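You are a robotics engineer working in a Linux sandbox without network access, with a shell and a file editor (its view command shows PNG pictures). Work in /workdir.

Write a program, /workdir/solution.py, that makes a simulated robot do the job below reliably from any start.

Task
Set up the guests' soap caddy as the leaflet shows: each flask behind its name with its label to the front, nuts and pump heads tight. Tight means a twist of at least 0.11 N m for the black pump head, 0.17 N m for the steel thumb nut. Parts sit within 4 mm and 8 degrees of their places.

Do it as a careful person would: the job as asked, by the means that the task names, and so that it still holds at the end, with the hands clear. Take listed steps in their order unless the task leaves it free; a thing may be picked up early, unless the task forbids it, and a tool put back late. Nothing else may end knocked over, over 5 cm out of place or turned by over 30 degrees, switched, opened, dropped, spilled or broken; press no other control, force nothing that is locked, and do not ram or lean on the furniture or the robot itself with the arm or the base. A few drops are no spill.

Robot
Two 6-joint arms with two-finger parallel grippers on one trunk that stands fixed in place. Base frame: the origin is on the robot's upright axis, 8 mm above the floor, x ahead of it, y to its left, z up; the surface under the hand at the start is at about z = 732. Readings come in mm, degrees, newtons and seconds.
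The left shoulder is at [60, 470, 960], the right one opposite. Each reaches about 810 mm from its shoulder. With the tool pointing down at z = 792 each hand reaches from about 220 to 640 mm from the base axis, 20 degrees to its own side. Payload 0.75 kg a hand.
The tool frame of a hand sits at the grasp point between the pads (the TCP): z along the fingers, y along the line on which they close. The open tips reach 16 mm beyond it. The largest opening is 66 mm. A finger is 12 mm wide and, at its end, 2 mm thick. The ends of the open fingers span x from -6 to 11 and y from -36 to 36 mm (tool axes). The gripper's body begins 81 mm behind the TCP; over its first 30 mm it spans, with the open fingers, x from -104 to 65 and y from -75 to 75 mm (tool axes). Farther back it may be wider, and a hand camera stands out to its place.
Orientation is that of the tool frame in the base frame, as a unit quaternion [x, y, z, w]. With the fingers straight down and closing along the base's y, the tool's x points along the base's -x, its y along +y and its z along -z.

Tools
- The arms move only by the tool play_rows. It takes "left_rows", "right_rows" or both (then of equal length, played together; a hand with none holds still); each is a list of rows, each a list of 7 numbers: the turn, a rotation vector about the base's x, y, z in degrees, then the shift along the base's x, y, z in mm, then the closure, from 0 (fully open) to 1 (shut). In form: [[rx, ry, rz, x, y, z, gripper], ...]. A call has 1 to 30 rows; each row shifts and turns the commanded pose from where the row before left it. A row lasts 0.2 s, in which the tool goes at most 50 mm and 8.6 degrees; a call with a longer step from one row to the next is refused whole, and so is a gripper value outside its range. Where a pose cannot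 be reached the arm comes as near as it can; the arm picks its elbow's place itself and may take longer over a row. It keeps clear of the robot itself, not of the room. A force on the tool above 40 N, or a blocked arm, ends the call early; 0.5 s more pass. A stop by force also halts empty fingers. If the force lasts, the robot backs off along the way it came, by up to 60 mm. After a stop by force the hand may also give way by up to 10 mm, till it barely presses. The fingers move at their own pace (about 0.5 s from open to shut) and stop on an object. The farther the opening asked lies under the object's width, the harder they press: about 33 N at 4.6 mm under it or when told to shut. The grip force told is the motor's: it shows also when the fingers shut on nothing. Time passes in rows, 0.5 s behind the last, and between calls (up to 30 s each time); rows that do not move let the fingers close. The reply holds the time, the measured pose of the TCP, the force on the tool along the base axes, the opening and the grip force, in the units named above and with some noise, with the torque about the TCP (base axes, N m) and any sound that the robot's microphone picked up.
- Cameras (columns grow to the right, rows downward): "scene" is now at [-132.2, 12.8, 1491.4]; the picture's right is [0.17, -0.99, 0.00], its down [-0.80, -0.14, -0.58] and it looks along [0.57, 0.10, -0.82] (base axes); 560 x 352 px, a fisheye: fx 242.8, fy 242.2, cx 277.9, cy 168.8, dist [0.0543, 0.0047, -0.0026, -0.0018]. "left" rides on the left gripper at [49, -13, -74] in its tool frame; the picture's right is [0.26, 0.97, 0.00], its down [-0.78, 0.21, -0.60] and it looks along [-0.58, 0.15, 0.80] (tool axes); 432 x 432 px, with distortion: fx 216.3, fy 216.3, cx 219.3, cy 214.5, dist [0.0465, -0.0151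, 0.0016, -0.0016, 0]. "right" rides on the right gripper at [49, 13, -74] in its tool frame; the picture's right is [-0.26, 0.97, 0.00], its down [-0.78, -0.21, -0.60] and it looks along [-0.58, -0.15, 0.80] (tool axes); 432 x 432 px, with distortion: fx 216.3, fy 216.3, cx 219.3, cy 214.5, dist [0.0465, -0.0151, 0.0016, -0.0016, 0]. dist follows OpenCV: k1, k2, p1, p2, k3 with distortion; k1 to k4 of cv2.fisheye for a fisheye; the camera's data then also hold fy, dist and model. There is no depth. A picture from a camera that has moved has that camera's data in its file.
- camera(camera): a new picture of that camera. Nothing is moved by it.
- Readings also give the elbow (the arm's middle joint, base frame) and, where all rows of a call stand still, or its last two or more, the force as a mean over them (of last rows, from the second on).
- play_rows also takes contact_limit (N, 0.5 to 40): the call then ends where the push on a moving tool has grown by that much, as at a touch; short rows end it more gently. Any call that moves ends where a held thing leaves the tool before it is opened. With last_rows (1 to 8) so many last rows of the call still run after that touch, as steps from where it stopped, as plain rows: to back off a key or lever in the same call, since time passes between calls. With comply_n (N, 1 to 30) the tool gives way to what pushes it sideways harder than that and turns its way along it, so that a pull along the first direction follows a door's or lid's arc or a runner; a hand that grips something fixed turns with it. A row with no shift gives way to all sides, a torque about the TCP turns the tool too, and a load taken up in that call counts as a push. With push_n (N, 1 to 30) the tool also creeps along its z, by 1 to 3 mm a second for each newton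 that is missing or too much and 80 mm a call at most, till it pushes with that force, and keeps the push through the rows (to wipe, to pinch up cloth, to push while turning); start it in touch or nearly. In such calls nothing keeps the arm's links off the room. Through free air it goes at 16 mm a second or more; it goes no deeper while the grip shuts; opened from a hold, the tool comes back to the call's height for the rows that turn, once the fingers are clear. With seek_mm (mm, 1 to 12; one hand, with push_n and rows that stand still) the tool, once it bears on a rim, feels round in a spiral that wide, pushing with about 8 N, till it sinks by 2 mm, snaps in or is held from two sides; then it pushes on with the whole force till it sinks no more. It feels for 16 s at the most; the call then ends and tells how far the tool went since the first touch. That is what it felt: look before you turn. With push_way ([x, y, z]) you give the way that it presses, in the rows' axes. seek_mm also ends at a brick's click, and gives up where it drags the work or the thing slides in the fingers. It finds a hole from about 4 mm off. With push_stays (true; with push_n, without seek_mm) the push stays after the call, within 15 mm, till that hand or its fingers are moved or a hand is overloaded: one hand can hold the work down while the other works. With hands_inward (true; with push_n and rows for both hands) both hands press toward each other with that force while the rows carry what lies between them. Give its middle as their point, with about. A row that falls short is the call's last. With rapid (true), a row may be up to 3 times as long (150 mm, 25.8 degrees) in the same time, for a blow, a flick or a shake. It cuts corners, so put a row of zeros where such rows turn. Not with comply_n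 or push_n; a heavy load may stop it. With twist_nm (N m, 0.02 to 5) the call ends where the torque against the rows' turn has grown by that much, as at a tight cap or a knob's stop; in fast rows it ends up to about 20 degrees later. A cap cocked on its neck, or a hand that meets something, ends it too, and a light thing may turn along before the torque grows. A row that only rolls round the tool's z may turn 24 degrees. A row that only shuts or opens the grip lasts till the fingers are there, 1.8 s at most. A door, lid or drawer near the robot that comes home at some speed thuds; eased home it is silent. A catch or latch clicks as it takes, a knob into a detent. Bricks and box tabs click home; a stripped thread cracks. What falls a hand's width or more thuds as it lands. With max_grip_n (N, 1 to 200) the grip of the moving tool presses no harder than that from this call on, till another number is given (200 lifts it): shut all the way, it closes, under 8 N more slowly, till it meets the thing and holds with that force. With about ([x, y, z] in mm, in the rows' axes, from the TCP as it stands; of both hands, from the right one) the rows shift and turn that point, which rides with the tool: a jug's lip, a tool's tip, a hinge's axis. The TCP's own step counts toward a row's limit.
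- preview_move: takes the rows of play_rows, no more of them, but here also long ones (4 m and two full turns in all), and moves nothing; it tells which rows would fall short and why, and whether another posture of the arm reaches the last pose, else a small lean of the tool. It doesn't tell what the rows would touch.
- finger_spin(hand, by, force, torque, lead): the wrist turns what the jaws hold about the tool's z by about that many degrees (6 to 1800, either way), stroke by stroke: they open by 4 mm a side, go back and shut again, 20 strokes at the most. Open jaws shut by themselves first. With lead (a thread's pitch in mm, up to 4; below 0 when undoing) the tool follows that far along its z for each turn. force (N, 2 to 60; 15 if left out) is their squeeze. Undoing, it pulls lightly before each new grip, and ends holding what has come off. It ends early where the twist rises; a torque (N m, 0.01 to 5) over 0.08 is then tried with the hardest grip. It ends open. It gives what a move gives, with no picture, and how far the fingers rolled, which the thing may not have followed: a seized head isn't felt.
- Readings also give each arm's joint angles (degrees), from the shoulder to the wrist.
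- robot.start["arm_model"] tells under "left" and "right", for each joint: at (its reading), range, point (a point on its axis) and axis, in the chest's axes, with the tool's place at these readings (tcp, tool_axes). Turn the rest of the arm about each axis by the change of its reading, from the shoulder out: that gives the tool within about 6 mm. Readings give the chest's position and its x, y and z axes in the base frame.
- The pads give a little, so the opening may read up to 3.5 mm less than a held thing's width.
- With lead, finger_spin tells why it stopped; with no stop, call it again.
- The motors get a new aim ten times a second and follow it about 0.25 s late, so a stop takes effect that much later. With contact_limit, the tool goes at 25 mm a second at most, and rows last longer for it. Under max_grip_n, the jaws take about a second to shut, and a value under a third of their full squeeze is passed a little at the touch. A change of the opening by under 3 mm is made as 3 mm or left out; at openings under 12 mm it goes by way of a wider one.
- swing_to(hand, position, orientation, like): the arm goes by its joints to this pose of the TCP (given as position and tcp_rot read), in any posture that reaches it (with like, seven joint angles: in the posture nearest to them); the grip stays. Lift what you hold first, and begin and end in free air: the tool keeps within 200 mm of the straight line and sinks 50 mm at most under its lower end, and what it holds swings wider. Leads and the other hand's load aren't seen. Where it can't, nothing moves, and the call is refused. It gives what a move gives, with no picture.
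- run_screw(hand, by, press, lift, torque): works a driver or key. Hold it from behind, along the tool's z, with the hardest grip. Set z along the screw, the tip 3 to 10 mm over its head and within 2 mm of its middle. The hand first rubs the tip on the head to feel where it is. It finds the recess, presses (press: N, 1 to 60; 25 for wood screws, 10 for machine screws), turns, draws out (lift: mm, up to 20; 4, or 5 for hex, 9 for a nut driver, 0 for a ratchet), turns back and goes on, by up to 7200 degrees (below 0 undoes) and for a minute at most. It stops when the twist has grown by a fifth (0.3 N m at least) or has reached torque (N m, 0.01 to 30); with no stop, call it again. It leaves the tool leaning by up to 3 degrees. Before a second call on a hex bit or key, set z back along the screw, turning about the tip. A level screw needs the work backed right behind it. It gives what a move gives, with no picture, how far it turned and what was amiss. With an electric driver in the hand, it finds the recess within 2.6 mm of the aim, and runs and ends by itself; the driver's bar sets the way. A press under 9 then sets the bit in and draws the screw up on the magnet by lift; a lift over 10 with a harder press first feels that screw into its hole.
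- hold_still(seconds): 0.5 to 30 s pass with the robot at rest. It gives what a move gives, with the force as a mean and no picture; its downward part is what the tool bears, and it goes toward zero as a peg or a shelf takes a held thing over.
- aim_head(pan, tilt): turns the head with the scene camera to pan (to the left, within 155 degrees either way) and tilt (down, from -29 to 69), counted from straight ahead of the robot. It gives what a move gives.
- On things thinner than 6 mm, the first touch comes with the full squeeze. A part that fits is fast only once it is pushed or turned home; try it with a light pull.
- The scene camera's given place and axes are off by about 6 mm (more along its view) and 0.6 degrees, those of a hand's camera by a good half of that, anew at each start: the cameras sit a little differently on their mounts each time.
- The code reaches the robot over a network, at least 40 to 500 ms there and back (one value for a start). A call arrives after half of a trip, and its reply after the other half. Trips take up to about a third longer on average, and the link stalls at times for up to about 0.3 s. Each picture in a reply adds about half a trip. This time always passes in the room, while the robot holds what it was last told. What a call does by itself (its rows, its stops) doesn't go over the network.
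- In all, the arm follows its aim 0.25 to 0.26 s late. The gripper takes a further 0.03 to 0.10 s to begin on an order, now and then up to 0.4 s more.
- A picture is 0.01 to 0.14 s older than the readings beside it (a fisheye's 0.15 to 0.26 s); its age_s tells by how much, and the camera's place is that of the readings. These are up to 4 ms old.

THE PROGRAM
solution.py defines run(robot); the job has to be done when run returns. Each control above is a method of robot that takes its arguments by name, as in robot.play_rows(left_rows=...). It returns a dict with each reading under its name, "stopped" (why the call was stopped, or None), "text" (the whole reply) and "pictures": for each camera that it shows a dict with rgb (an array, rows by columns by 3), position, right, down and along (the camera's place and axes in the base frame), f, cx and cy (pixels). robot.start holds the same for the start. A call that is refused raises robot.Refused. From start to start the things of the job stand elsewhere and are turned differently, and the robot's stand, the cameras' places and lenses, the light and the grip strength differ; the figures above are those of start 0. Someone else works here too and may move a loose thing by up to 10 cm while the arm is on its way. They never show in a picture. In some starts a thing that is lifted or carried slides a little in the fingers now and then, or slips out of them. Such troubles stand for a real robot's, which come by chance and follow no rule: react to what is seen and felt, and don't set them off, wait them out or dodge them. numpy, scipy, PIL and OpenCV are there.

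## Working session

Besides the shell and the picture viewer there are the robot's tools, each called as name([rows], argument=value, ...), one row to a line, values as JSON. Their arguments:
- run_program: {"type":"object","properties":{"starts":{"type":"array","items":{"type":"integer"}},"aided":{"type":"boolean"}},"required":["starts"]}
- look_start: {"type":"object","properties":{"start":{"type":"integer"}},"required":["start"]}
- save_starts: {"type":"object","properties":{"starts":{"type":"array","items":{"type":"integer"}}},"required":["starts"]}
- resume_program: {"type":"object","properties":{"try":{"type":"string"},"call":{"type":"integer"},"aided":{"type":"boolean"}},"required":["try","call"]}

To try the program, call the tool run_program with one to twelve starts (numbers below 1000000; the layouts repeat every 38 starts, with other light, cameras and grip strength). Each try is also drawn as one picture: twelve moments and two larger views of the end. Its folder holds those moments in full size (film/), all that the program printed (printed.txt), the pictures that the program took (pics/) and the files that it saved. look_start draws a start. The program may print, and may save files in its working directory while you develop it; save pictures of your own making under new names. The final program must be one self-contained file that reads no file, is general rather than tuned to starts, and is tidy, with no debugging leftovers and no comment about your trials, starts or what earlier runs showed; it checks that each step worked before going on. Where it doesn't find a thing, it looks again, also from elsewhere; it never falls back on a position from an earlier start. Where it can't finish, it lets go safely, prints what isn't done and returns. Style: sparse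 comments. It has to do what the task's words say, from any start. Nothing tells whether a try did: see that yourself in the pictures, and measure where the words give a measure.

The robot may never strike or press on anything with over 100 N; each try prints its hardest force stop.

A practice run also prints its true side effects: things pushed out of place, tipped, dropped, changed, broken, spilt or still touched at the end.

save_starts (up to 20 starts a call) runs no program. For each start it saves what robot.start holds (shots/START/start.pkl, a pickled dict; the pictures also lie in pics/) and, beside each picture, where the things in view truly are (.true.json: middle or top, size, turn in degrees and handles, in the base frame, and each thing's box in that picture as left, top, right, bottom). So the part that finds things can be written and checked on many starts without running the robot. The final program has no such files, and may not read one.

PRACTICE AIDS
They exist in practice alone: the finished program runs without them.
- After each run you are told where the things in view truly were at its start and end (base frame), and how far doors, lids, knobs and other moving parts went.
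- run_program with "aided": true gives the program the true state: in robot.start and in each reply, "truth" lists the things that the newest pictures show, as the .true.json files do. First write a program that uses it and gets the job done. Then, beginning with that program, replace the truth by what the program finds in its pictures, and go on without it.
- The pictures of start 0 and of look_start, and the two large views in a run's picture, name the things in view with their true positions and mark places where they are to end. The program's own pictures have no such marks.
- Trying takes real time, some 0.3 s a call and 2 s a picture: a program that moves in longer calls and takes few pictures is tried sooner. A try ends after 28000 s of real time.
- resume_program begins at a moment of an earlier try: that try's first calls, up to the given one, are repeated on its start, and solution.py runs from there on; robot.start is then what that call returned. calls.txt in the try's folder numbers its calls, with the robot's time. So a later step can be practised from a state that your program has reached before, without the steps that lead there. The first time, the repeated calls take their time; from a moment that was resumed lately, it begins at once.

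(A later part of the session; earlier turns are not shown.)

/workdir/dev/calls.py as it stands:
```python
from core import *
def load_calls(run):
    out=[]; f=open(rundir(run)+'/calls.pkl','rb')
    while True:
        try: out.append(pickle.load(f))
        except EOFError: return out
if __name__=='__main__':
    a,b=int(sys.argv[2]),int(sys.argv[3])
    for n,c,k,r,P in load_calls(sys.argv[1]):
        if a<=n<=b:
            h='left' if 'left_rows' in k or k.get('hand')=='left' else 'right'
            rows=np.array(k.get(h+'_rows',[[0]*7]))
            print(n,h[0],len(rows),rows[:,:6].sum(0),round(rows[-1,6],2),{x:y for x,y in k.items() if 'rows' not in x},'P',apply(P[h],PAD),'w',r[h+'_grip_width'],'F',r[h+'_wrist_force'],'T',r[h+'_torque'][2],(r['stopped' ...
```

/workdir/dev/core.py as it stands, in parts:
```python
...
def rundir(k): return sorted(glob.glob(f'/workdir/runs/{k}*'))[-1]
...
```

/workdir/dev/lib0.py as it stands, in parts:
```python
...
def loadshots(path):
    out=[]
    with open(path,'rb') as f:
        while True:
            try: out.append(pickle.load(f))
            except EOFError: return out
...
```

```bash
cd /workdir; cat src/80_job.py; cat src/25_parts.py
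```

```text
# ---------------------------------------------------------------- the job

ATTEMPTS = 6


class Job(Worker):
    def __init__(self, robot):
        super().__init__(robot)
        self.done, self.setbacks = {}, Counter()
        self.surveys, self.surveyed, self.unsure = 0, False, True

    def begin(self):
        for hand, arm in self.arms.items():
            arm.follow([self.world.within_reach(hand, raised(arm.tool, max(1060 - arm.tool[2, 3], 0)))])
            arm.drive(np.linspace(arm.joints, joints_for(hand, park_pose(hand)), 12)[1:])
        self.call("aim_head", pan=0, tilt=50)
        for hand in HANDS:
            self.gauge_camera(hand)

    def survey(self):
        pictures = self.tour((0, 40, -30)[self.surveys % 3])
        self.surveys += 1
        self.take_stock(pictures, [*self.done.values(), *map(self.load, HANDS)])

    def miss(self, name, task):
        """How far a part is from its seat: tilt, yaw, sideways and upward."""
        pose = inverse(task.local) @ self.world.pose(name, task.holder)
        yaw = 0 if name in NUTS else min(abs(wrap(yaw_of(pose) - k)) for k in task.yaws)
        return vec(tilt_of(pose), yaw, norm(pose[:2, 3]), pose[2, 3])

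    def part_for(self, task):
        """The part in the hand or on this seat, else one that stands near, else one that lies."""
        world = self.world
        begun = [k for step in STEPS for k in step if k.title in self.turned and k.title != task.title]
        names = [name for name in task.parts if name not in self.done.values() and not any(self.is_on(name, k) for k in begun)]
        known = [name for name in names if name in world.local and task.holder in world.local]
        name = min(known, default=names[0], key=lambda k: (
            not self.held(k), self.miss(k, task)[0] > 45, self.miss(k, task)[2]))
        if world.parent.get(name) == "table" and (name in PUMPS or name in self.handled.intersection(NUTS)):
            pictures = self.close_ups(apply(world.pose(name), CORNERS[name]), 4, name)
            self.search(pictures, name, BORNE_OUT / 2 if name in NUTS else BORNE_OUT)
        if name in PUMPS and name not in world.local and "stand" in world.local:
            self.search(self.close_ups(apply(world.pose("stand"), box(SLOTS, (-45, 0, 45), (25,))), 4), name)
        if name not in world.local or task.holder not in world.local:
            raise Setback(f"the {kind(name)} or its place is not to be seen")
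        return name

    def is_on(self, name, task):
        return self.world.parent.get(name) == task.holder and self.miss(name, task)[2] < 10

    def perform(self, task):
        name, grip = self.part_for(task), None
        if name in FLASKS and not self.held(name):
            self.find_label(name)
        if not (self.is_on(name, task) and (task.title in self.turned or np.all(self.miss(name, task) < (4, 7, 3.5, 3)))):
            self.turned.pop(task.title, None)
            self.bring(name, seats_of(task))
            grip = self.held(name)
            if kind(name) not in THREADS:
                self.let_go(name, task.holder)
        if kind(name) in THREADS:
            if grip:
                self.park(other(grip.hand))
            self.leave_on(task.holder, name)
            self.turned.setdefault(task.title, 0)
            self.screw(name, task, grip)
        self.inspect(name, task)
        self.done[task.title] = name

    def inspect(self, name, task):
        world, thread = self.world, THREADS.get(kind(name))
        sunk = thread.pitch * thread.angle / 360 if thread else 0
        yaw = yaw_of(world.pose(name, task.holder))
        seat = task.local @ shift(0, 0, -sunk) @ spin(yaw if thread else 90 * round(yaw / 90))
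        doubt = (0.4, 0.4, 2, 0.5, 0.5, 1.5) if thread else (1, 0.8, 2, 1.5, 1.5, 1.5)
        limits = (5, 180 if thread else 7, 3.5, (5 if name in NUTS else 3) - sunk)
        world.place(name, seat, doubt, task.holder)
        top = apply(world.pose(name), CORNERS[name][1::2])
        if name in ASTRAY:
            guesses = [seat] + [seat @ astray for astray in ASTRAY[name]]
            seen = self.choose(self.close_ups(top, 3, name), name, task.holder, guesses, (0.4, 0.4, 0.6, 1.2, 1.2, 0.4))
        elif not (seen := any([self.see(hand, name) for hand in HANDS]) and np.all(self.miss(name, task) <= limits)):
            world.loosen(name, doubt)
            seen = self.weigh(self.close_ups(top, 3, name), name) > 0
        if not seen:
            raise Setback(f"the {name} is not in its place")
        if name in FLASKS:
            self.find_label(name)
        self.trace("left", name, task.holder, task.local)
        if np.any(self.miss(name, task) > limits):
            raise Setback(f"the {name} does not sit right")
        play = 1.2 if name in FLASKS else 0.5
        world.pin(name, task.holder, seat, (0.4, 0.4, FREE, play, play, 0.5))

    def regain(self, hand):
        """After a setback: takes a hand clear, with its part if it still has one that is not stuck."""
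        world, arm, name = self.world, self.arms[hand], self.load(hand)
        arm.relax()
        if name and self.has_hold(hand):
            height = apply(world.pose(name, "table"), CORNERS[name])[:, 2].min()
            rise = np.clip(190 - height, 0, lift_from(None, name))
            if not arm.follow([world.within_reach(hand, raised(arm.tool, rise * k / 4), FULL_SPAN) for k in (1, 2, 3, 4)], pace=12):
                if self.find_in_hand(name, hand):
                    return
                self.set_down(name)
        if name:
            world.forget(name)
        if hand in self.grips and (name or Room(world).gaps(bulk_for(FULL_OPENING), arm.tool).min() < 25):
            self.withdraw(hand)

    def find_in_hand(self, name, hand):
        """Finds out how far a part has swung between the pads. Tells whether it could."""
        world, pictures = self.world, [self.picture(hand)]
        if self.watch(other(hand), name, apply(world.pose(name), CORNERS[name])):
            pictures.append(self.picture(other(hand)))
        kept = world.state()
        swings = (0,) if name in NUTS else (0, -12, 12, -25, 25, -45, 45, -70, 70)
        guesses = [shift(PAD) @ turn(0, swing, 0) @ shift(-PAD) @ world.local[name] for swing in swings]
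        found = self.choose(pictures, name, hand, guesses, vec(1.5, 5, 1.5, 4, 0.3, 4) * play_of(name))
        if found:
            world.labels.update(kept["labels"])
        else:
            world.restore(kept)
        return found

    def set_down(self, name):
        planner = Planner(self.world, name, self.held(name))
        places = some(planner.stops(), 200) + some(planner.free_spots(LYING["pump"] * (name in PUMPS)), 200)
        move = planner.direct(places, planner.first)
        if not move.grip:
            raise Setback(f"no place to set the {name} down")
        self.put(name, move.grip.hand, move.holder, move.local)
        self.let_go(name, move.holder)

    def recover(self):
        """Takes stock anew, unless a part is still in hand and there was a survey last time."""
        for hand in HANDS:
            self.regain(hand)
        loads = [self.load(hand) for hand in HANDS if self.load(hand)]
        self.surveyed = not (loads and self.surveyed)
        if self.surveyed:
            for name in set(loads).difference(PUMPS):
                self.set_down(name)
            self.survey()

    def work(self):
        for step in STEPS:
            while waiting := [task for task in step if task.title not in self.done]:
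                if all(self.setbacks[task.title] >= ATTEMPTS for task in waiting):
                    return
                self.attempt(waiting)

    def attempt(self, tasks):
        task = min(tasks, key=lambda task: self.setbacks[task.title])
        try:
            if self.unsure:
                self.recover()
                self.unsure = False
            task = min((task for task in tasks if self.setbacks[task.title] < ATTEMPTS), key=self.precedence)
            self.perform(task)
            self.finished(task)
        except (Setback, self.robot.Refused) as setback:
            print(f"Setback at the {task.title}: {setback}")
            self.setbacks[task.title] += 1
            self.unsure = True

    def precedence(self, task):
        """A part in the hand comes first. Seats are filled from the side that is far from the loose parts."""
        world = self.world
        loose = [world.pose(name)[:3, 3] for name in world.things()
                 if kind(name) == kind(task.parts[0]) and name not in self.done.values()]
        far = norm((world.pose(task.holder) @ task.local)[:3, 3] - np.mean(loose, axis=0)) if loose and task.holder in world.local else 0
        return not any(map(self.held, task.parts)), self.setbacks[task.title] // 2, -far

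    def lay_down(self, name):
        """Lowers a part on the spot until something bears it."""
        self.arms[self.world.parent[name]].play([vec(0, 0, 0, 0, 0, -12)] * 30, contact_limit=TOUCH + 3)
        self.let_go(name, "table")

    def finish(self):
        """Leaves both hands empty and clear of the work."""
        for release, hand in itertools.product((self.set_down, self.set_down, self.lay_down), HANDS):
            try:
                if release == self.set_down:
                    self.regain(hand)
                if self.load(hand):
                    release(self.load(hand))
                self.park(hand)
            except (Setback, self.robot.Refused) as setback:
                print(setback)
        undone = [task.title for step in STEPS for task in step if task.title not in self.done]
        print("Not done: " + ", ".join(undone) if undone else "The caddy is set up.")


def run(robot):
    job = Job(robot)
    try:
        job.begin()
        job.work()
    except (Setback, robot.Refused) as setback:
        print(setback)
    finally:
        job.finish()
# ---------------------------------------------------------------- the parts
# In each part's own frame x runs along its length, -y is its front and z is up.

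COLOURS = ("teal", "pink", "orange")
FLASKS = tuple(colour + " flask" for colour in COLOURS)
NUTS = ("first nut", "second nut")
PUMPS = ("first pump", "second pump", "third pump")
SLOTS, POSTS, ROW = (-62, 0, 62), (-112, 112), 25.25
BASE, FLOOR, RIM_TOP, POCKET_TOP, POST_TOP, STUD_TOP = 8, 10, 15.5, 44.3, 131, 146
FLASK_TOP, PLATE_TOP, NUT_TOP, REST_TOP, STAND_TOP, TUBE = 142, 6, 16, 14, 114, 98

# start: height at which it takes; angle: from there until it is snug; snug, firm: twists in N m that end a stroke.
Thread = namedtuple("Thread", "start pitch angle snug firm")
THREADS = {"nut": Thread(143, 1, 2180, 0.1, 0.25), "pump": Thread(134, 3, 720, 0.12, 0.2)}

# The leaflet's steps; within a step the order is free. yaws: the ways in which a part may face.
Task = namedtuple("Task", "title parts holder local yaws")
STEPS = [[Task("drip dish", ["dish"], "caddy", shift(0, -31.1, FLOOR), (0, 180))],
         [Task(flask, [flask], "caddy", shift(x, ROW, FLOOR), (0,)) for flask, x in zip(FLASKS, SLOTS)],
         [Task("lock plate", ["plate"], "caddy", shift(0, ROW, POST_TOP), (0, 180))],
         [Task(side + " thumb nut", NUTS, "caddy", shift(x, ROW, THREADS["nut"].start), range(0, 360, 30))
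          for side, x in zip(HANDS, POSTS)],
         [Task("pump head on the " + flask, PUMPS, flask, shift(0, 0, THREADS["pump"].start), (3,)) for flask in FLASKS]]


def caddy_solids():
    def walls(outer, inner, height):
        return Solid(box(*outer, (1, height)), holes=[Solid(box(*inner, (1, height)))], top="black top")

    solids = [Solid(box(126, 55, (0, BASE))), walls((89.5, (-54, -8)), (86.5, (-51, -11.3)), RIM_TOP)]
    for x, colour in zip(SLOTS, COLOURS):
        solids.append(walls(*[((x - k, x + k), (ROW - k, ROW + k)) for k in (26.6, 24.6)], POCKET_TOP))
        solids.append(Solid(box((x - 23.5, x + 23.5), (ROW - 26.8, ROW - 26.6), (36, 43.3)), colour, drawn=False))
    for x in POSTS:
        solids.append(Solid(lathe([(6.1, 1), (6.1, POST_TOP - 0.7)], x, ROW), "post", top="silver"))
        solids.append(Solid(lathe([(2.6, POST_TOP - 3), (2.6, STUD_TOP)], x, ROW, 12), "post", top="silver"))
    return solids


def flask_solids(colour):
    body = np.r_[rounded(16, 16, [(4.5, 0), (6.5, 3), (6.5, 111), (5.2, 115)]), rounded(8, 8, [(5, 121.5)])]
    return [Solid(body, colour),
            Solid(lathe([(11.9, 119), (11.9, FLASK_TOP - 0.3)]), colour),
            Solid(lathe([(9, FLASK_TOP - 3), (9, FLASK_TOP - 0.1)])),
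            Solid(box(17.6, (-22.7, -20), (44, 100)), "label")]


def nut_solids():
    return [Solid(lathe([(11.5, 5), (11.5, 14.4)]), "knurl", top="silver"),
            Solid(lathe([(7.3, 0), (7.3, 5.5)]), "knurl", top="silver"),
            Solid(lathe([(11.5, 14.4), (10.3, NUT_TOP)]), "post", top="silver"),
            Solid(lathe([(2.6, -0.1), (2.6, 2)], sides=12))]


def pump_solids():
    ring = lathe([(2.8, 0)], sides=8)[:, [0, 2, 1]]
    knee = ring + [0, -23.3, 42.3]
    return [Solid(lathe([(15.9, 0), (15.9, 14.2), (5, 24)])),
            Solid(lathe([(3.6, 22), (3.6, 39)], sides=10)),
            Solid(lathe([(10.4, 37.3), (10.4, 46.2), (8.9, 47.7)])),
            Solid(np.r_[ring + [0, -5, 42.8], knee]),
            Solid(np.r_[knee, apply(turn(45, 0, 0), 0.85 * ring) + [0, -28.2, 38.6]]),
            Solid(lathe([(2.1, -TUBE), (2.1, 0)], sides=8), "grey")]


def finger_solids():
    """The finger on the tool's +y side when the jaws are shut."""
    knuckle = box((-22.2, 20.3), (6, 24.8), (-39.8,))
    bulge = [(16.8 + 10.3 * np.cos(a), y, -49 + 10.3 * np.sin(a))
             for a in np.linspace(-np.pi / 2, np.pi / 4, 6) for y in (7.8, 26.2)]
    return [Solid(np.r_[box((-1, 8.6), (0.4, 0.6), (16.3,)), knuckle]),
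            Solid(np.r_[knuckle, box((-27.8,), (7.8, 26.3), (-56.6,)), bulge], drawn=False),
            Solid(box((-17.9, 18.8), (7.8, 26.3), (-71.7, -56.6)), drawn=False)]


SHAPES = {
    "caddy": caddy_solids(),
    "dish": [Solid(rounded(80, 13, [(3, 0), (5, 2), (5, 13.5)]), "table", top="steel")],
    "plate": [Solid(box(124, 21.1, (0, PLATE_TOP)), "table", top="silver", holes=[
        Solid(lathe([(r, 0), (r, PLATE_TOP)], x)) for r, places in ((13.5, SLOTS), (3.7, POSTS)) for x in places])],
    "rest": [Solid(box((x - 5, x + 5), 26, (0, REST_TOP - 0.5)), "table") for x in (-90, 90)]
    + [Solid(box(86, 6, (0, 4)), "table")],
    "stand": [Solid(box(95, 40, (0, 5)), "grey"), Solid(box(89, 15.3, (106, STAND_TOP)), "grey"),
              Solid(box((-89, -84), 15, (1, 108)), "grey"), Solid(box((84, 89), 15, (1, 108)), "grey")],
    "leaflet": [Solid(np.r_[box(210, (-96.5, -93), (3,)), box(210, (57, 60), (265,))], "paper"),
                Solid(np.r_[box(200, (-90, 96.5), (0,)), box(200, (55,), (250,))], "grey", drawn=False)],
    **{flask: flask_solids(colour) for flask, colour in zip(FLASKS, COLOURS)},
    **dict.fromkeys(NUTS, nut_solids()),
    **dict.fromkeys(PUMPS, pump_solids()),
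}
LYING = {"pump": [shift(0, 0, 18) @ turn(0, 99, 0) @ spin(roll) for roll in (20, 160)],
         "flask": [shift(0, 0, 22.5) @ turn(0, 90, 0) @ spin(roll) for roll in range(0, 360, 90)],
         "nut": [shift(-10, 0, 11.5) @ turn(0, 90, 0) @ spin(roll) for roll in range(0, 360, 90)]}
TUMBLED_NUT = [np.eye(4), shift(0, 0, NUT_TOP) @ turn(180, 0, 0)] + [spin(k) @ LYING["nut"][0] for k in range(0, 360, 45)]
# How a part lies over its seat when a side or an end has stayed on the rim or on a stud.
ASTRAY = {"dish": [shift(0, y, 2.75) @ turn(9 * np.sign(y), 0, 0) for y in (-8, -4, 4, 8)]
          + [shift(x, 0, 2.75) @ turn(0, -1.9 * np.sign(x), 0) for x in (-14, -7, 7, 14)],
          "plate": [shift(0, 0, 7.5) @ turn(0, pitch, 0) for pitch in (-3.8, 3.8)] + [shift(0, 0, 15)]}
# How a flat part lies over the table when it has fallen with one side on something.
PROPPED = [shift(0, 0, 0.35 * abs(roll)) @ turn(roll, 0, 0) for roll in (-24, -12, 12, 24)]
FINGERS = {side: [Solid(s.points * [1, side, 1], drawn=s.drawn) for s in finger_solids()] for side in (-1, 1)}
HAND = [Solid(box(22, 75, (-108, -79))), Solid(box((-38, 24), 27, (-130, -81))),
        Solid(lathe([(44, -230), (44, -128)], sides=8)), Solid(box((-106, -35), 23, (-135, -100))),
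        Solid(np.r_[box((20, 65), 28, (-111, -81)), box((42, 56), 22, (-72,))])]
LINK = [Solid(box(35, 35, (-30, 330)))]
PLATFORM = [Solid(box((-200, 175), 610, (770, 834)))]
CAMERA_MOUNT = {"left": shift(48.3, -12.55, -74.45) @ turn(-31.2, -23.98, 72.4),
                "right": shift(49.5, 13.3, -73.35) @ turn(-25.72, -33.3, 100.8)}
FULL_OPENING = 66
PAD = vec(3.5, 0, 8)


def finger_bodies(tool, opening):
    return [(solids, tool @ shift(0, side * opening / 2, 0)) for side, solids in FINGERS.items()]
```

```bash
cd /workdir; cat src/50_arms.py; cat dev/harness.py
```

```text
# ---------------------------------------------------------------- moving an arm

TOUCH = 9  # An upward force in N that the joints' friction does not reach.


class Setback(Exception):
    """A step did not work and has to be tried anew."""


def lead_for(hand, joints, way):
    """How far each joint's command has to lead it, against friction and weight, to move it this way."""
    frames = arm_frames(hand, joints)
    load = (frames[4][:2, 3] + frames[6][:2, 3]) / 2
    friction = vec(0.13, 0.47 + 0.00165 * norm(load - frames[0][:2, 3]), 0.3, 0.15, 0.22, 0.1)
    return friction * (np.sign(way) - vec(0, 1, 1, 0, 0, 0))


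class Arm:
    def __init__(self, rig, hand):
        self.rig, self.world, self.hand = rig, rig.world, hand
        self.lead, self.closure = lead_for(hand, self.joints, 0), 0.0

    @property
    def tool(self):
        return self.world.pose(self.hand)

    @property
    def opening(self):
        return self.rig.readings[self.hand + "_grip_width"]

    @property
    def twist(self):
        return self.rig.readings[self.hand + "_torque"][2]

    @property
    def pressure(self):
        return self.rig.readings[self.hand + "_wrist_force"][2]

    @property
    def joints(self):
        return joints_for(self.hand, self.world.reading[self.hand])

    def play(self, steps, **options):
        rows = [[*map(float, step), self.closure] for step in steps]
        for first in range(0, len(rows), 30):
            stopped = self.rig.call("play_rows", **{self.hand + "_rows": rows[first:first + 30]}, **options)
            if stopped:
                self.lead = np.zeros(6)
                return stopped
        return None

    def open_to(self, opening, **options):
        self.closure = float(np.clip(1 - opening / FULL_OPENING, 0, 1))
        self.play(np.zeros((3, 6)), **options)

    def drive(self, targets, pace=30.0, care=0.9, touching=False, **options):
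        """Moves through joint angles, leading each joint by its friction. Tells why it stopped early."""
        joints, lead, steps = self.joints, self.lead, []

        def advance(start, change, stride):
            step = step_between(*[arm_frames(self.hand, k)[-1] for k in (start, start + change)])
            count = int(max(norm(step[3:]) / stride, norm(step[:3]) / min(8, stride / 2))) + 1
            steps.extend([step / count] * count)

        for target in targets:
            if target[2] < min(JOINT_LOW[2] - 12, joints[2]):
                raise Setback(f"the {self.hand} hand cannot reach so far")
            change = wrap(target - joints)
            slack = (lead_for(self.hand, target, change) - lead) * care * (np.abs(change) > 0.02)
            early = slack * (np.abs(slack).max() > 0.45 and not touching)
            if early.any():
                advance(joints + lead, early, 35)
            advance(joints + lead + early, change + slack - early, pace)
            joints, lead = joints + change, lead + slack
        stopped = self.play(steps + [np.zeros(6)] * 2, **options)
        if not stopped:
            short = wrap(joints - self.joints)
            self.lead = lead + short
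            if not touching:
                moved = ((change - short) * np.sign(change) > 0.05) & (np.abs(change) > 0.02)
                low, high, moving = (lead_for(self.hand, joints, way) for way in (-1, 1, change))
                self.lead = np.where(moved, moving, np.clip(self.lead, low, high))
        return stopped

    def follow(self, path, **options):
        return self.drive([self.world.joints_at(self.hand, tool) for tool in path], **options)

    def miss(self, goal, point):
        """The turn that is missing to the goal, and the shift of a point in the tool's frame."""
        return np.r_[step_between(self.tool, goal)[:3], apply(goal, point) - apply(self.tool, point)]

    def trim(self, goal, point, sink=0.0, **options):
        """A fine move of a point toward the upright through its goal. The shoulder, which sticks most, only ever sinks."""
        weights, joints, step = vec(0.5, 0.5, 2, 3, 3, 0.1 + bool(sink)), self.joints, self.miss(goal, point)
        gain = np.linalg.solve(twists(apply(self.tool, point)), joint_twists(arm_frames(self.hand, joints)))
        solver = np.linalg.pinv(gain * vec(1, bool(sink), 0, 1, 1, 1) * weights[:, None], 1e-4) * weights
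        return self.drive([joints + solver @ np.r_[0.85 * step[:5], -sink]], care=0.8, **options)

    def lower(self, goal, point, entry, until):
        """Sinks a point toward its goal in short steps, each aimed anew. Tells whether it got low enough."""
        heights, waits = [-self.miss(goal, point)[5]], 0
        while len(heights) < 25 and heights[-1] > until:
            steps = 3 if heights[-1] < entry + 4 else 7
            if self.pressure > TOUCH or len(heights) > steps and heights[-1 - steps] - heights[-1] < 2:
                self.lead[1] += 0.3 * (1 if self.pressure > TOUCH else steps)
                break
            aiming = waits < 3 and entry + 1.5 < heights[-1] < entry + 7 and norm(self.miss(goal, point)[2:5]) > 0.9
            stopped = self.trim(goal, point, 0 if aiming else 2.7)
            if stopped:
                raise Setback(stopped)
            if aiming:
                heights, waits = [], waits + 1
            heights.append(-self.miss(goal, point)[5])
            self.rig.tried("step", self.miss(goal, point))
        return heights[-1] <= until

    def seat(self, goal, point):
        """Takes a point that is past the entry down to the bottom, and wiggles it where it sticks."""
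        for k in range(14):
            height = -self.miss(goal, point)[5]
            if height < 5:
                self.follow([raised(goal, -2)], pace=6, care=0.7, touching=True)
                return
            if self.pressure > TOUCH:
                self.trim(shift(apply(spin(137.5 * k), (3, 0, 0))) @ goal, point, touching=True)
            else:
                self.follow([raised(goal, max(height - 8, 2))], pace=6, care=0.7)
            self.rig.tried("step", np.r_[self.miss(goal, point), self.pressure])
        self.relax()

    def relax(self):
        """Stops pressing."""
        joints = self.joints
        lead = np.clip(self.lead, lead_for(self.hand, joints, -1), lead_for(self.hand, joints, 1))
        lead = (lead + lead_for(self.hand, joints, 0)) / 2
        step, self.lead = step_between(*[arm_frames(self.hand, joints + k)[-1] for k in (self.lead, lead)]), lead
        self.play([step / 3] * 3)

    def settle(self, goal, point, within, tries=4):
        """Brings a point of the tool's frame over its place at the goal."""
        for _ in range(tries):
            miss = self.miss(goal, point)
            if norm(miss[3:]) > 3 or norm(miss[:2]) > 1.2:
                stopped = self.follow([goal], care=0.85)
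            elif norm(miss[2:5]) > within:
                stopped = self.trim(goal, point)
            else:
                return
            if stopped:
                raise Setback(stopped)
            if self.pressure > TOUCH:
                goal = raised(goal, max(2 - self.miss(goal, point)[5], 0))
                self.follow([goal], care=0.85)


GOOD_FIT = 0.38


def support(match):
    return (match.score - GOOD_FIT) * match.length ** 0.5


def fits(name, match):
    """Whether a match shows the thing; None if it is out of view. A nut's lower edges fade into its shadow."""
    return bool(match.score > GOOD_FIT - 0.08 * (name in NUTS)) if match.length > 20 else None


def play_of(name):
    """A nut is too light to swing between the pads, and too small for a picture to tell its tilt."""
    return np.repeat([0.3 if name in NUTS else 1, 1], 3)


def park_pose(hand):
    return shift(270, 410 * SIDE[hand], 1090) @ DOWNWARD


def other(hand):
    return HANDS[hand == "left"]


class Rig:
    """The robot, its latest readings and what is known of the world."""

    def __init__(self, robot):
        self.robot, self.world, self.readings, self.mounts = robot, World(), {}, dict(CAMERA_MOUNT)
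        self.note(robot.start)
        self.arms = {hand: Arm(self, hand) for hand in HANDS}

    def note(self, readings):
        self.readings = readings
        for hand in HANDS:
            turned = Rotation.from_quat(readings[hand + "_tcp_rot"]).as_rotvec(degrees=True)
            self.world.read(hand, shift(readings[hand + "_position"]) @ turn(turned))

    def call(self, control, **arguments):
        self.note(getattr(self.robot, control)(**arguments))
        return self.readings["stopped"]

    def snap(self, camera):
        return Picture(camera, self.robot.camera(camera=camera)["pictures"][camera], self.readings)

    def load(self, hand):
        return next(iter(self.world.children(hand)), None)

    def travel(self, hand, goal):
        world, arm, partner, load = self.world, self.arms[hand], self.arms[other(hand)], self.load(hand)
        if norm(step_between(arm.tool, goal)) < 12:
            return
        room = Room(world, [load], [arm_points(partner.hand, partner.tool, partner.opening)])
        bulk = Bulk(arm.opening, apply(world.local[load], CORNERS[load]) if load else None)
        way = route(world, room, bulk, hand, goal)
        if way is None:
            raise Setback(f"no clear way for the {hand} hand")
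        stopped = arm.drive(way, pace=25 if load else 35)
        if stopped:
            raise Setback(stopped)

    def park(self, *hands):
        for hand in hands:
            if norm(step_between(self.arms[hand].tool, park_pose(hand))) > 40:
                self.travel(hand, park_pose(hand))

    def vantages(self, hand, points, subject=None):
        """Poses of a free hand from which its camera sees the points, with costs and directions of view."""
        world, partner, middle = self.world, self.arms[other(hand)], np.mean(points, axis=0)
        room = Room(world, more=[arm_points(partner.hand, raised(partner.tool, k), FULL_OPENING) for k in (0, -50)])
        bulk, bodies = bulk_for(FULL_OPENING), self.bodies(hand, subject)[bool(subject):]
        for turned, lean, distance in itertools.product(range(-120, 121, 20), (0, 20, 35, 50, 62), (130, 170, 220, 280, 360)):
            bearing = heading(middle - SHOULDER[hand]) + turned
            tool = shift(middle) @ spin(bearing) @ turn(0, -lean, 0) @ DOWNWARD @ shift(0.2 * distance - 32, 0, -distance)
            cost = world.strain(hand, tool)
            if cost < 1.5 and room.gaps(bulk, tool).min() > 30 and abs(backed(tool, HAND_LENGTH)[1, 3]) < 640:
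                eye = apply(tool, CAMERA_MOUNT[hand][:3, 3])
                hidden = cast(bodies, eye, unit(points - eye))[0] < norm(points - eye, axis=1) - 10
                cost += 4 * hidden.mean() + distance / 120 + abs(lean - 45) / 50 + (turned / 90) ** 2
                yield cost, hand, tool, unit(middle - eye)

    def bodies(self, camera, *first):
        names = sorted(self.world.things(), key=lambda name: name not in first)
        bodies = [(SHAPES[name], self.world.pose(name)) for name in names] + [(PLATFORM, np.eye(4))]
        for hand, arm in self.arms.items():
            if hand != camera:
                frames = arm_frames(hand, joints_for(hand, arm.tool))
                bodies += finger_bodies(arm.tool, arm.opening) + [(HAND, arm.tool), (LINK, frames[1]), (LINK, frames[2])]
        return bodies

    def picture(self, camera):
        picture = self.snap(camera)
        if camera in HANDS:
            self.align(picture)
            picture.cover(finger_bodies(self.world.pose(camera), self.arms[camera].opening), 3)
        else:
            self.world.place("scene camera", picture.pose, (0.6, 0.6, 0.6, 5, 5, 8))
        return picture

    def align(self, picture):
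        if picture.camera in HANDS:
            self.world.read(picture.camera, picture.given_pose @ inverse(self.mounts[picture.camera]))
        picture.pose = self.world.pose(picture.camera + " camera")

    def recalled(self, pictures):
        """Goes through earlier pictures, with the arms in the filter put where they were for each."""
        latest = self.readings
        for picture in pictures:
            self.note(picture.readings)
            self.align(picture)
            yield picture
        self.note(latest)

    def gauge_camera(self, hand):
        """Finds a hand camera's place on its mount from the fingers in its picture."""
        world, name = self.world, hand + " camera"
        picture = self.snap(hand)
        self.mounts[hand] = world.local[name] = inverse(world.reading[hand]) @ picture.given_pose
        picture.pose, tool = world.pose(name), world.pose(hand)
        match = Match(picture, finger_bodies(tool, self.arms[hand].opening), tool, world.doubt(hand, name, tool), 2)
        if match.score > 0.3:
            world.correct(world.relative_gain(hand, name, tool), match.information, match.evidence)
        return match.score > 0.3

    def match(self, picture, name, *borne):
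        camera, pose = picture.camera + " camera", self.world.pose(name)
        picture.pose, doubt = self.world.pose(camera), self.world.doubt(name, camera, pose)
        bodies = self.bodies(picture.camera, name, *borne)
        match = Match(picture, bodies, pose, doubt, 1 + len(borne))
        if name == "dish" and self.world.parent[name] == "caddy":
            match.score *= gleam(picture, bodies[1:], match.pose)
        return match

    def accept(self, picture, name, match, weight=1):
        camera = picture.camera + " camera"
        gain = self.world.relative_gain(name, camera, self.world.pose(name))
        self.world.correct(gain, weight * match.information, weight * match.evidence)
        picture.pose = self.world.pose(camera)

    def match_leniently(self, picture, name, *borne):
        """Allows for a slip or a nudge if that makes a thing fit much better."""
        world, match = self.world, self.match(picture, name, *borne)
        if match.length > 20 and match.score < 0.6 and world.parent[name] in ("table", "rest", *HANDS):
            covariance = world.covariance.copy()
            slip = (2, 7, 1, 2, 0.3, 1.5) if name in ("dish", "plate") else vec(2, 9, 2, 5, 0.3, 6) * play_of(name)
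            world.loosen(name, slip if world.parent[name] in HANDS else (0, 0, 4, 7, 7, 0))
            second = self.match(picture, name, *borne)
            if second.score > max(match.score + 0.15, 0.45) and second.length > 0.7 * match.length:
                return second
            world.covariance = covariance
        return match

    def fit(self, picture, name, lenient=True):
        """Corrects a thing's pose by the picture."""
        match = (self.match_leniently if lenient else self.match)(picture, name)
        if fits(name, match):
            self.accept(picture, name, match)
            if name in FLASKS and self.world.parent.get("plate") != "caddy":
                self.world.note_label(name, label_signs(picture, self.bodies(picture.camera, name), name))
        return match

    def look(self, camera, names):
        """Takes a picture, finds the caddy as a whole, since any touch may drag it, and then fits each thing."""
        picture, matches = self.picture(camera), {}
        if "caddy" in self.world.local:
            whole = matches["whole"] = self.match_leniently(picture, *self.world.family("caddy"))
            if fits("caddy", whole):
                self.accept(picture, "caddy", whole, 0.05)
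        return picture, matches | {name: self.fit(picture, name, lenient=name != "caddy") for name in names}
from core import *
import core, traceback, re
START=int((re.findall(r'start(\d+)',os.getcwd()) or [0])[0])
class DevJob(Job):
    n=0; calls=0; truth=None
    drops=(); fuse=None
    def put(self,name,hand,holder,local):
        k=next((k for k in self.drops if k in name),None)
        if k and name not in getattr(self,'dropped',()):
            self.drops=list(self.drops); self.drops.remove(k); self.dropped=[*getattr(self,'dropped',()),name]
            self.fuse=int(np.random.default_rng(self.calls+START).integers(3,20))
        try: super().put(name,hand,holder,local)
        finally: self.fuse=None
    def call(self,control,**k):
        if self.fuse is not None and control=='play_rows':
            h=next(h for h in HANDS if h+'_rows' in k); rows=k[h+'_rows']
            if not self.load(h): self.fuse=None
            elif len(rows)>self.fuse or len(rows)<30:
                rows=[list(r) for r in rows[:self.fuse+2]]; self.fuse=None
                for r in rows[-2:]: r[6]=1-(self.arms[h].opening+10)/66
                self.call(control,**{h+'_rows':rows}); print('!! DROP',self.load(h),'from',round(self.world.pose(self.load(h),'table')[2,3]))
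                self.call(control,**{h+'_rows':[[0.]*6+[1.]]*4}); return 'injected drop'
            else: self.fuse-=len(rows)
        self.calls+=1
        super().call(control,**k); r=self.readings
        if r.get('truth'): self.truth=r['truth']
        pickle.dump((self.calls,control,k,{a:b for a,b in r.items() if a not in('pictures','text')},{h:self.world.pose(h) for h in HANDS}),open('calls.pkl','ab'))
        if r['stopped'] and 'torque grew' not in r['stopped'] or extra(r): print('!! [%d]'%self.calls,control,r['stopped'],extra(r))
        return r['stopped']
    def snap(self,camera):
        self.calls+=1; r=self.robot.camera(camera=camera); self.last=r['pictures'][camera]
        if r.get('truth'): self.truth=r['truth']
        return Picture(camera,self.last,self.readings)
    def save(self,pic,marks=(),tag=''):
        w=self.world; d=dict(self.last)
        pickle.dump(dict(n=self.n,tag=f'[{self.calls}] {pic.camera} {tag}',hand=pic.camera,pic=d,pose=pic.pose,free=np.packbits(pic.free>.5),truth=self.truth,poses={k:w.pose(k) for k in w.local},
            reply={k:v for k,v in pic.readings.items() if k not in('pictures','truth','text')},marks=list(marks)),open('shots.pkl','ab'))
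        self.n+=1
    looking=False
    def picture(self,camera):
        p=super().picture(camera)
        if not self.looking: print(f'#{self.n} [{self.calls}] {camera} plain'); self.save(p)
        return p
    def err(self,k):
        c=[tpose(t) for t in self.truth or [] if KIND.get(t['name'],'?') in k]
        return f' e{min((step_between(p,self.world.pose(k)) for p in c),key=lambda e:norm(e[3:]))[2:]}' if c else ''
    def look(self,camera,names):
        self.looking=True
        try: pic,M=super().look(camera,names)
        finally: self.looking=False
        out=[f'{k[:6]} {m.score:.2f}/{m.length:.0f}/{m.surprise:.1f}'+(self.err(k) if k in('caddy',names[-1]) else '') for k,m in M.items() if m.length or k==names[-1]]
        print(f'#{self.n} [{self.calls}] {camera}',' | '.join(out))
        self.save(pic,[(m.outline.pixels,m.agreement) for m in M.values() if m.length],names[-1] if names else '')
        return pic,M
    def trace(self,tag,name,holder,local):
        w=self.world; h=w.parent[name]; r=self.readings
        print(f'  [{self.calls}] {tag} {name}',step_between(local,w.pose(name,holder)),*([r[h+'_wrist_force'],r[h+'_grip_width']] if h in HANDS else []))
    def checkpoint(self,tag=''):
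        pickle.dump((self.world.__dict__,{h:(a.lead,a.closure) for h,a in self.arms.items()},{k:v for k,v in self.__dict__.items() if k not in('robot','world','arms','readings','last')}),open(f'state_{self.calls}.pkl','wb'))
        print('** CHECKPOINT',self.calls,'t',self.readings['time'],'cpu',round(time.process_time()),tag,flush=True)
    def restore(self,run,call):
        W,A,D=pickle.load(open(rundir(run)+f'/state_{call}.pkl','rb')); self.world.__dict__.update(W); self.__dict__.update(D); self.n=0
        for h,(l,c) in A.items(): self.arms[h].lead,self.arms[h].closure=l,c
    def planned(self,name,m):
        g=m.grip; print(f'== [{self.calls}] {name} {g.hand} lean {g.lean} w{g.handling.width} to {m.holder} cost {m.cost:.1f}',m.local[:3,3],round(yaw_of(m.local)),m.final,flush=True)
    def stroked(self,name,task,h,angle,firmly,turned,stopped,twist):
        r=self.readings; w=self.world; T=self.truth or []; C=[t['yaw'] for t in T if ('bottle caddy' if name in NUTS else task.holder.split()[0]) in t['name']]
        y=[int(wrap(c-t["yaw"])) for t in T for c in C if kind(name) in t["name"] and norm(t["centre"]-w.pose(name)[:3,3])<35]
        print(f'  [{self.calls}] stroke {name} {h[0]}{self.grips[h].lean} w{r[h+"_grip_width"]} {"FIRM"*bool(firmly)} {turned:.0f}/{angle:.0f} sum {self.turned[task.title]:.0f} {"STOP"*bool(stopped)} Tz {twist:.2f} g{r[h+"_grip_force"]:.0f} y{y} F',np.round(r[h+'_wrist_force']),'pad',apply(inverse(w.pose(name))@w.pose(h),PAD))
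    def tried(self,name,score):
        if name=='step': return print('   step',score[2:])
        self.scores=getattr(self,'scores',[])+[round(float(score),2)]
    def choose(self,pictures,name,holder,*a):
        self.scores=[]; r=super().choose(pictures,name,holder,*a)
        print('   choose',name,holder,self.scores,r,*([self.world.pose(name)[:3,3],self.err(name)] if r else [])); return r
    stop=None
    def finished(self,task):
        self.checkpoint('done '+task.title)
        if DevJob.stop and len(self.done)>=DevJob.stop: raise StopIteration
    def recover(self):
        self.checkpoint('recover'); super().recover(); self.unsure=False; self.checkpoint('recovered')
def verdict(T):
    C=[tpose(t) for t in T if 'bottle caddy' in t['name']]; out=[]
    want={'dish':[(0,-31.1,17)],'teal':[(-62,ROW,81)],'pink':[(0,ROW,81)],'orange':[(62,ROW,81)],'lock':[(0,ROW,134)],'nut':[(x,ROW,145) for x in POSTS],'pump':[(x,ROW-7,113) for x in SLOTS]}
    for t in T if C else []:
        for k,W in want.items():
            if k in t['name']:
                e=min((apply(inverse(C[0]),t['centre'])-w for w in W),key=norm); y=wrap(t['yaw']-yaw_of(C[0]),180 if k in('dish','lock') else 1 if k=='nut' else 360)
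                out.append(k[:2]+('' if norm(e)<3 and abs(e[2])<1.6 and abs(y)<5 else f'{e}/{y:.0f}'))
    return ' '.join(out)
def devrun(robot,sec=7000,resume=None,stop=None):
    out=sys.stdout; sys.stdout=open('log.txt','w',buffering=1)
    watchdog(sec); job=DevJob(robot)
    if resume: job.restore(*resume)
    else: job.begin(); job.drops=eval(open('/workdir/dev/drops.txt').read()).get(START,())
    DevJob.stop=stop
    try: job.work()
    except StopIteration: pass
    except BaseException as e: print('!! CRASH',traceback.format_exc()); job.checkpoint('crash')
    job.finish(); job.checkpoint('end'); job.snap('scene'); sys.stdout=out
    L=open('log.txt').read().split('\n'); n=0
    O=[]
    for l in L:
        if l.startswith('** '): n=l.split()[2]
        if l.startswith(('Setback','!!')+(() if stop else ('Not done','The caddy'))):
            t=f'{n} '+l.replace('Setback at the ','').replace('play_rows ','').replace('pump head on the ','P ')[:90]
            if not O or re.sub(r'\d','',t)[:50]!=re.sub(r'\d','',O[-1])[:50]: O.append(t)
    print(*O[:7],*O[7:][-1:],sep='\n')
    print('pecks',sum('lowered' in l for l in L),'moves',sum(l.startswith('==') for l in L),'cpu',round(time.process_time()),verdict([t for t in job.truth or [] if not stop or 'bottle caddy' in t['name'] or any(KIND.get(t['name'],'?') in k for k in job.done.values())]))
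```

```bash
cd /workdir/dev; cat show.py | head -40; timeout 100 python3 show.py 065_start428 "[118,119,120,121,122,123,124]" 432 4 n; grep -n '^#11[89]\|^#12[0-4]' ../runs/065_start428/log.txt | cut -c1-330; timeout 60 python3 calls.py 065_start428 512 531
```

```text
from core import *
S=loadshots(rundir(sys.argv[1])+'/shots.pkl'); idx=eval(sys.argv[2]); sz=int(sys.argv[3]) if len(sys.argv)>3 else 432; nc=int(sys.argv[4]) if len(sys.argv)>4 else 4; opt=sys.argv[5] if len(sys.argv)>5 else ''
ims=[]
for i in idx:
    if i>=len(S): break
    s=S[i]; p=Picture(s['hand'],s['pic'],None); p.free=np.unpackbits(s['free']).reshape(p.free.shape)*1.
    roi=np.concatenate([m[0] for m in s['marks']]) if 'z' in opt and s['marks'] else np.array([[130,110],[310,290]]) if 'c' in opt else None
    ims.append(draw(p,[] if 'n' in opt else s['marks'],(sz,sz),roi,text=f"{s['n']} {s['tag']}"))
montage(ims,nc); print(len(S))
185
253:#118 [514] right whole 0.56/1125/0.6 | plate 0.75/439/0.5 | stand 0.78/293/0.6 | orange 0.33/351/2.0 | caddy 0.46/213/0.8 e[ 0.3  6.3 -3.7 -2.8] | first  0.72/294/0.6 e[72.2  4.1 -2.4 -0.9]
254:#119 [515] left whole 0.64/875/0.8 | plate 0.75/483/2.0 | stand 0.67/202/0.9 | pink f 0.54/136/1.8 | orange 0.55/207/3.0 | caddy 0.64/65/0.4 e[ 0.3  6.1 -3.9 -2.8] | first  0.35/129/0.6 e[72.3  4.1 -2.5 -0.8]
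255:#120 [517] right whole 0.50/1162/0.7 | plate 0.75/441/0.8 | stand 0.77/285/0.6 | orange 0.27/372/2.9 | caddy 0.47/203/0.8 e[ 0.3  6.2 -3.8 -2.8] | first  0.67/297/0.7 e[72.2  4.4 -1.9 -0.9]
256:#121 [518] left whole 0.66/870/0.5 | plate 0.74/487/1.7 | stand 0.67/189/0.5 | pink f 0.55/140/1.3 | orange 0.57/210/2.4 | caddy 0.71/75/0.7 e[ 0.3  6.1 -3.9 -2.8] | first  0.48/128/1.5 e[72.3  7.  -6.9 -6.1]
261:#122 [523] right whole 0.49/1198/0.3 | plate 0.76/424/0.3 | stand 0.78/292/0.6 | orange 0.19/393/1.7 | caddy 0.43/221/1.2 e[ 0.3  6.1 -3.7 -2.8] | first  0.70/334/4.7 e[72.3  4.9 -2.2 -1.7]
262:#123 [524] left whole 0.67/865/0.6 | plate 0.75/463/1.5 | stand 0.69/170/0.6 | pink f 0.54/136/2.0 | orange 0.58/207/2.5 | caddy 0.63/45/0.7 e[ 0.3  6.1 -3.8 -2.8] | first  0.58/130/1.2 e[72.3  6.9 -7.2 -6. ]
266:#124 [530] right whole 0.50/1595/0.7 | first  0.24/387/3.6 | plate 0.68/292/1.1 e[-179.7    5.    -3.1   -3.2]
512 r 4 [ 2.4 -2.  -0.9  3.5 -0.4 14.1] 1.0 {} P [420.4 -65.3 916.1] w 22.8 F [9.1, 7.9, 0.3] T 0.07 
513 r 3 [-0.7  0.3  0.3 -0.8 -2.8 -0.2] 1.0 {} P [420.4 -67.1 916.3] w 22.8 F [8.2, 9.6, 0.1] T -0.04 
516 r 4 [ -1.2   2.   -0.   -1.6   0.7 -27.2] 1.0 {} P [418.8 -66.7 910.8] w 22.8 F [1.2, 1.9, 3.6] T 0.01 
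519 r 3 [ 1.1  0.5  0.  -1.3  3.3  0.4] 1.0 {} P [417.3 -64.5 909.1] w 22.8 F [2.2, 2.7, 2.5] T 0.03 
520 r 3 [ 0.2 -0.2  0.3 -1.6  2.7  0. ] 1.0 {} P [417.2 -62.8 908.1] w 22.8 F [3.1, 2.1, 2.5] T 0.02 
521 r 3 [-0.6  0.1 -0.1  0.5 -0.5 -5.4] 1.0 {} P [417.2 -62.3 903.1] w 22.8 F [-4.1, -5.9, 0.8] T 0.01 
522 r 5 [ 1.8 -1.2 -0.1  1.1 -0.6 15.6] 1.0 {} P [417.3 -62.3 903.2] w 22.8 F [7.0, 8.5, 2.9] T 0.01 
525 l 20 [  38.7   42.    66.  -126.1  349.5   78.7] 0.0 {} P [ 269.7  410.6 1089. ] w 65.8 F [4.6, -1.8, 3.1] T -0.02 
526 r 9 [ -0.3   4.2 -52.3   0.7   0.7   8.8] 1.0 {'twist_nm': 0.1} P [421.9 -62.9 907.2] w 22.8 F [6.3, 7.1, -0.6] T 0.0 
527 r 3 [0. 0. 0. 0. 0. 0.] 0.44 {} P [421.5 -62.6 907.2] w 36.8 F [4.6, 5.1, -1.6] T 0.01 
528 r 30 [  5.7 -12.5 202.3  -1.    1.5  -1.9] 0.44 {} P [419.5 -69.6 905.6] w 36.8 F [1.7, 1.3, -2.2] T 0.01 
529 r 8 [ 0.6 -4.  44.8 -2.5 -1.2 -0.2] 0.44 {} P [419.8 -68.7 906.8] w 36.8 F [9.4, 9.3, 1.5] T -0.04 
531 r 4 [ -1.    1.7   0.1   2.7   1.5 -25.2] 0.44 {} P [420.5 -66.9 898.6] w 36.8 F [-8.5, -7.9, -1.1] T -0.02 
```

View /workdir/pics/m.png

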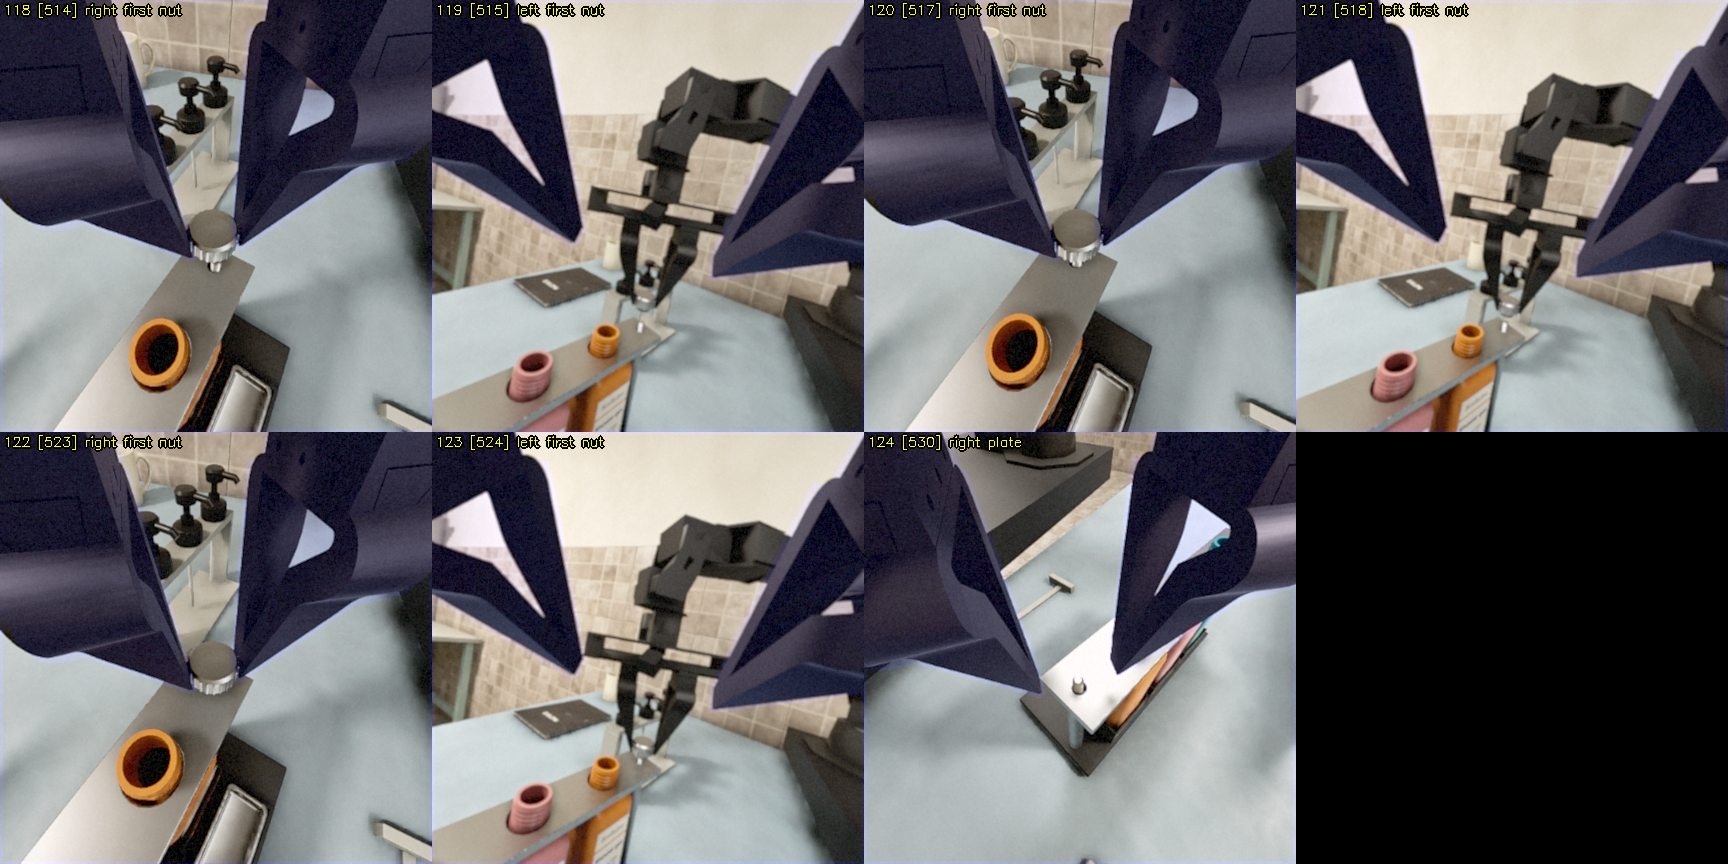

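```bash
cd /workdir/dev; grep -n "def tpose" -A14 core.py; cat > t19.py <<'E'
from core import *
S=loadshots(rundir(sys.argv[1])+'/shots.pkl')
for i in eval(sys.argv[2]):
    s=S[i]; P=s['poses']
    print(i,s['tag'],'est',P[sys.argv[3]][:3,3] if sys.argv[3] in P else None,'hand',P['right'][:3,3],[ (np.array(t['centre']),t.get('size')) for t in s['truth'] if 'nut' in t['name']])
E
timeout 100 python3 t19.py 065_start428 "range(112,135)" "first nut" | cut -c1-260
```

```text
33:def tpose(t):
34-    p=shift(*t['centre'])@spin(t['yaw'])
35-    return p@shift(0,7,25) if 'pump' in t['name'] else p@shift(0,0,-t['size'][2]/2)
36-def true_poses(T):
37-    out={}; n={'nut':list(NUTS),'pump':list(PUMPS)}
38-    for t in T:
39-        k=KIND.get(t['name'])
40-        if k: out[n[k].pop(0) if k in n else k]=tpose(t)
41-    return out
112 [497] right first nut est [ 338.8 -269.2  743.8] hand [ 345.8 -263.   816.4] [(array([481., 150., 892.]), [24.0, 24.0, 16.0]), (array([ 335., -267.,  755.]), [24.0, 24.0, 16.0])]
113 [499] right first nut est [ 338.8 -269.3  743.8] hand [ 341.3 -266.7  810.4] [(array([481., 150., 892.]), [24.0, 24.0, 16.0]), (array([ 335., -267.,  755.]), [24.0, 24.0, 16.0])]
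114 [501] right first nut est [ 338.7 -269.6  743.9] hand [ 340.3 -267.8  784.2] [(array([481., 150., 892.]), [24.0, 24.0, 16.0]), (array([ 335., -267.,  755.]), [24.0, 24.0, 16.0])]
115 [506] right first nut est [ 341.1 -268.   773.3] hand [ 343.3 -266.3  792.6] [(array([481., 150., 892.]), [24.0, 24.0, 16.0]), (array([ 337., -265.,  785.]), [24.0, 24.0, 16.0])]
116 [510] right first nut est [418.3 -67.9 908.4] hand [419.4 -70.7 927.4] [(array([481., 150., 892.]), [24.0, 24.0, 16.0]), (array([414., -66., 918.]), [24.0, 24.0, 16.0])]
117 [511] left first nut est [418.4 -68.4 908.1] hand [419.5 -71.  927.4] [(array([414., -66., 918.]), [24.0, 24.0, 16.0])]
118 [514] right first nut est [421.1 -67.4 905.1] hand [422.  -70.4 924.1] [(array([417., -65., 914.]), [24.0, 24.0, 16.0])]
119 [515] left first nut est [421.1 -67.5 905.2] hand [421.9 -70.5 924.1] [(array([417., -65., 914.]), [24.0, 24.0, 16.0])]
120 [517] right first nut est [419.4 -66.9 900.1] hand [420.5 -70.1 918.9] [(array([415., -65., 909.]), [24.0, 24.0, 16.0])]
121 [518] left first nut est [422.  -71.9 894.9] hand [420.5 -70.1 918.9] [(array([415., -65., 909.]), [24.0, 24.0, 16.0])]
122 [523] right first nut est [417.9 -63.2 891.3] hand [419. -66. 911.] [(array([413., -61., 901.]), [24.0, 24.0, 16.0])]
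123 [524] left first nut est [419.9 -67.2 887. ] hand [418.9 -66.1 911. ] [(array([413., -60., 901.]), [24.0, 24.0, 16.0])]
124 [530] right plate est [420.2 -67.3 887.1] hand [417.2 -66.3 915.6] [(array([  68., -213.,   58.]), [24.0, 24.0, 16.0])]
125 [538] scene  est [420.2 -67.3 887.1] hand [ 268.8 -408.  1096.2] [(array([  68., -213.,   58.]), [24.0, 24.0, 16.0])]
126 [541] left  est [420.2 -67.3 887.1] hand [ 268.8 -408.1 1096.2] [(array([481., 150., 892.]), [24.0, 24.0, 16.0])]
127 [543] left  est [420.2 -67.3 887.1] hand [ 268.8 -408.1 1096.2] [(array([481., 150., 892.]), [24.0, 24.0, 16.0])]
128 [545] left  est [420.2 -67.3 887.1] hand [ 268.8 -408.1 1096.2] [(array([481., 150., 892.]), [24.0, 24.0, 16.0])]
129 [547] left  est [420.2 -67.3 887.1] hand [ 268.8 -408.1 1096.2] []
130 [549] left  est [420.2 -67.3 887.1] hand [ 268.8 -408.1 1096.1] []
131 [552] right  est [420.2 -67.3 887.1] hand [ 393.1 -438.9 1065.7] [(array([481., 150., 892.]), [24.0, 24.0, 16.0])]
132 [554] right  est [420.2 -67.3 887.1] hand [ 339.5 -210.3 1069.6] []
133 [556] right  est [420.2 -67.3 887.1] hand [ 240.2 -150.8 1071.1] [(array([481., 150., 892.]), [24.0, 24.0, 16.0])]
134 [558] right  est [420.2 -67.3 887.1] hand [ 340.2 -169.4 1069.2] []
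```

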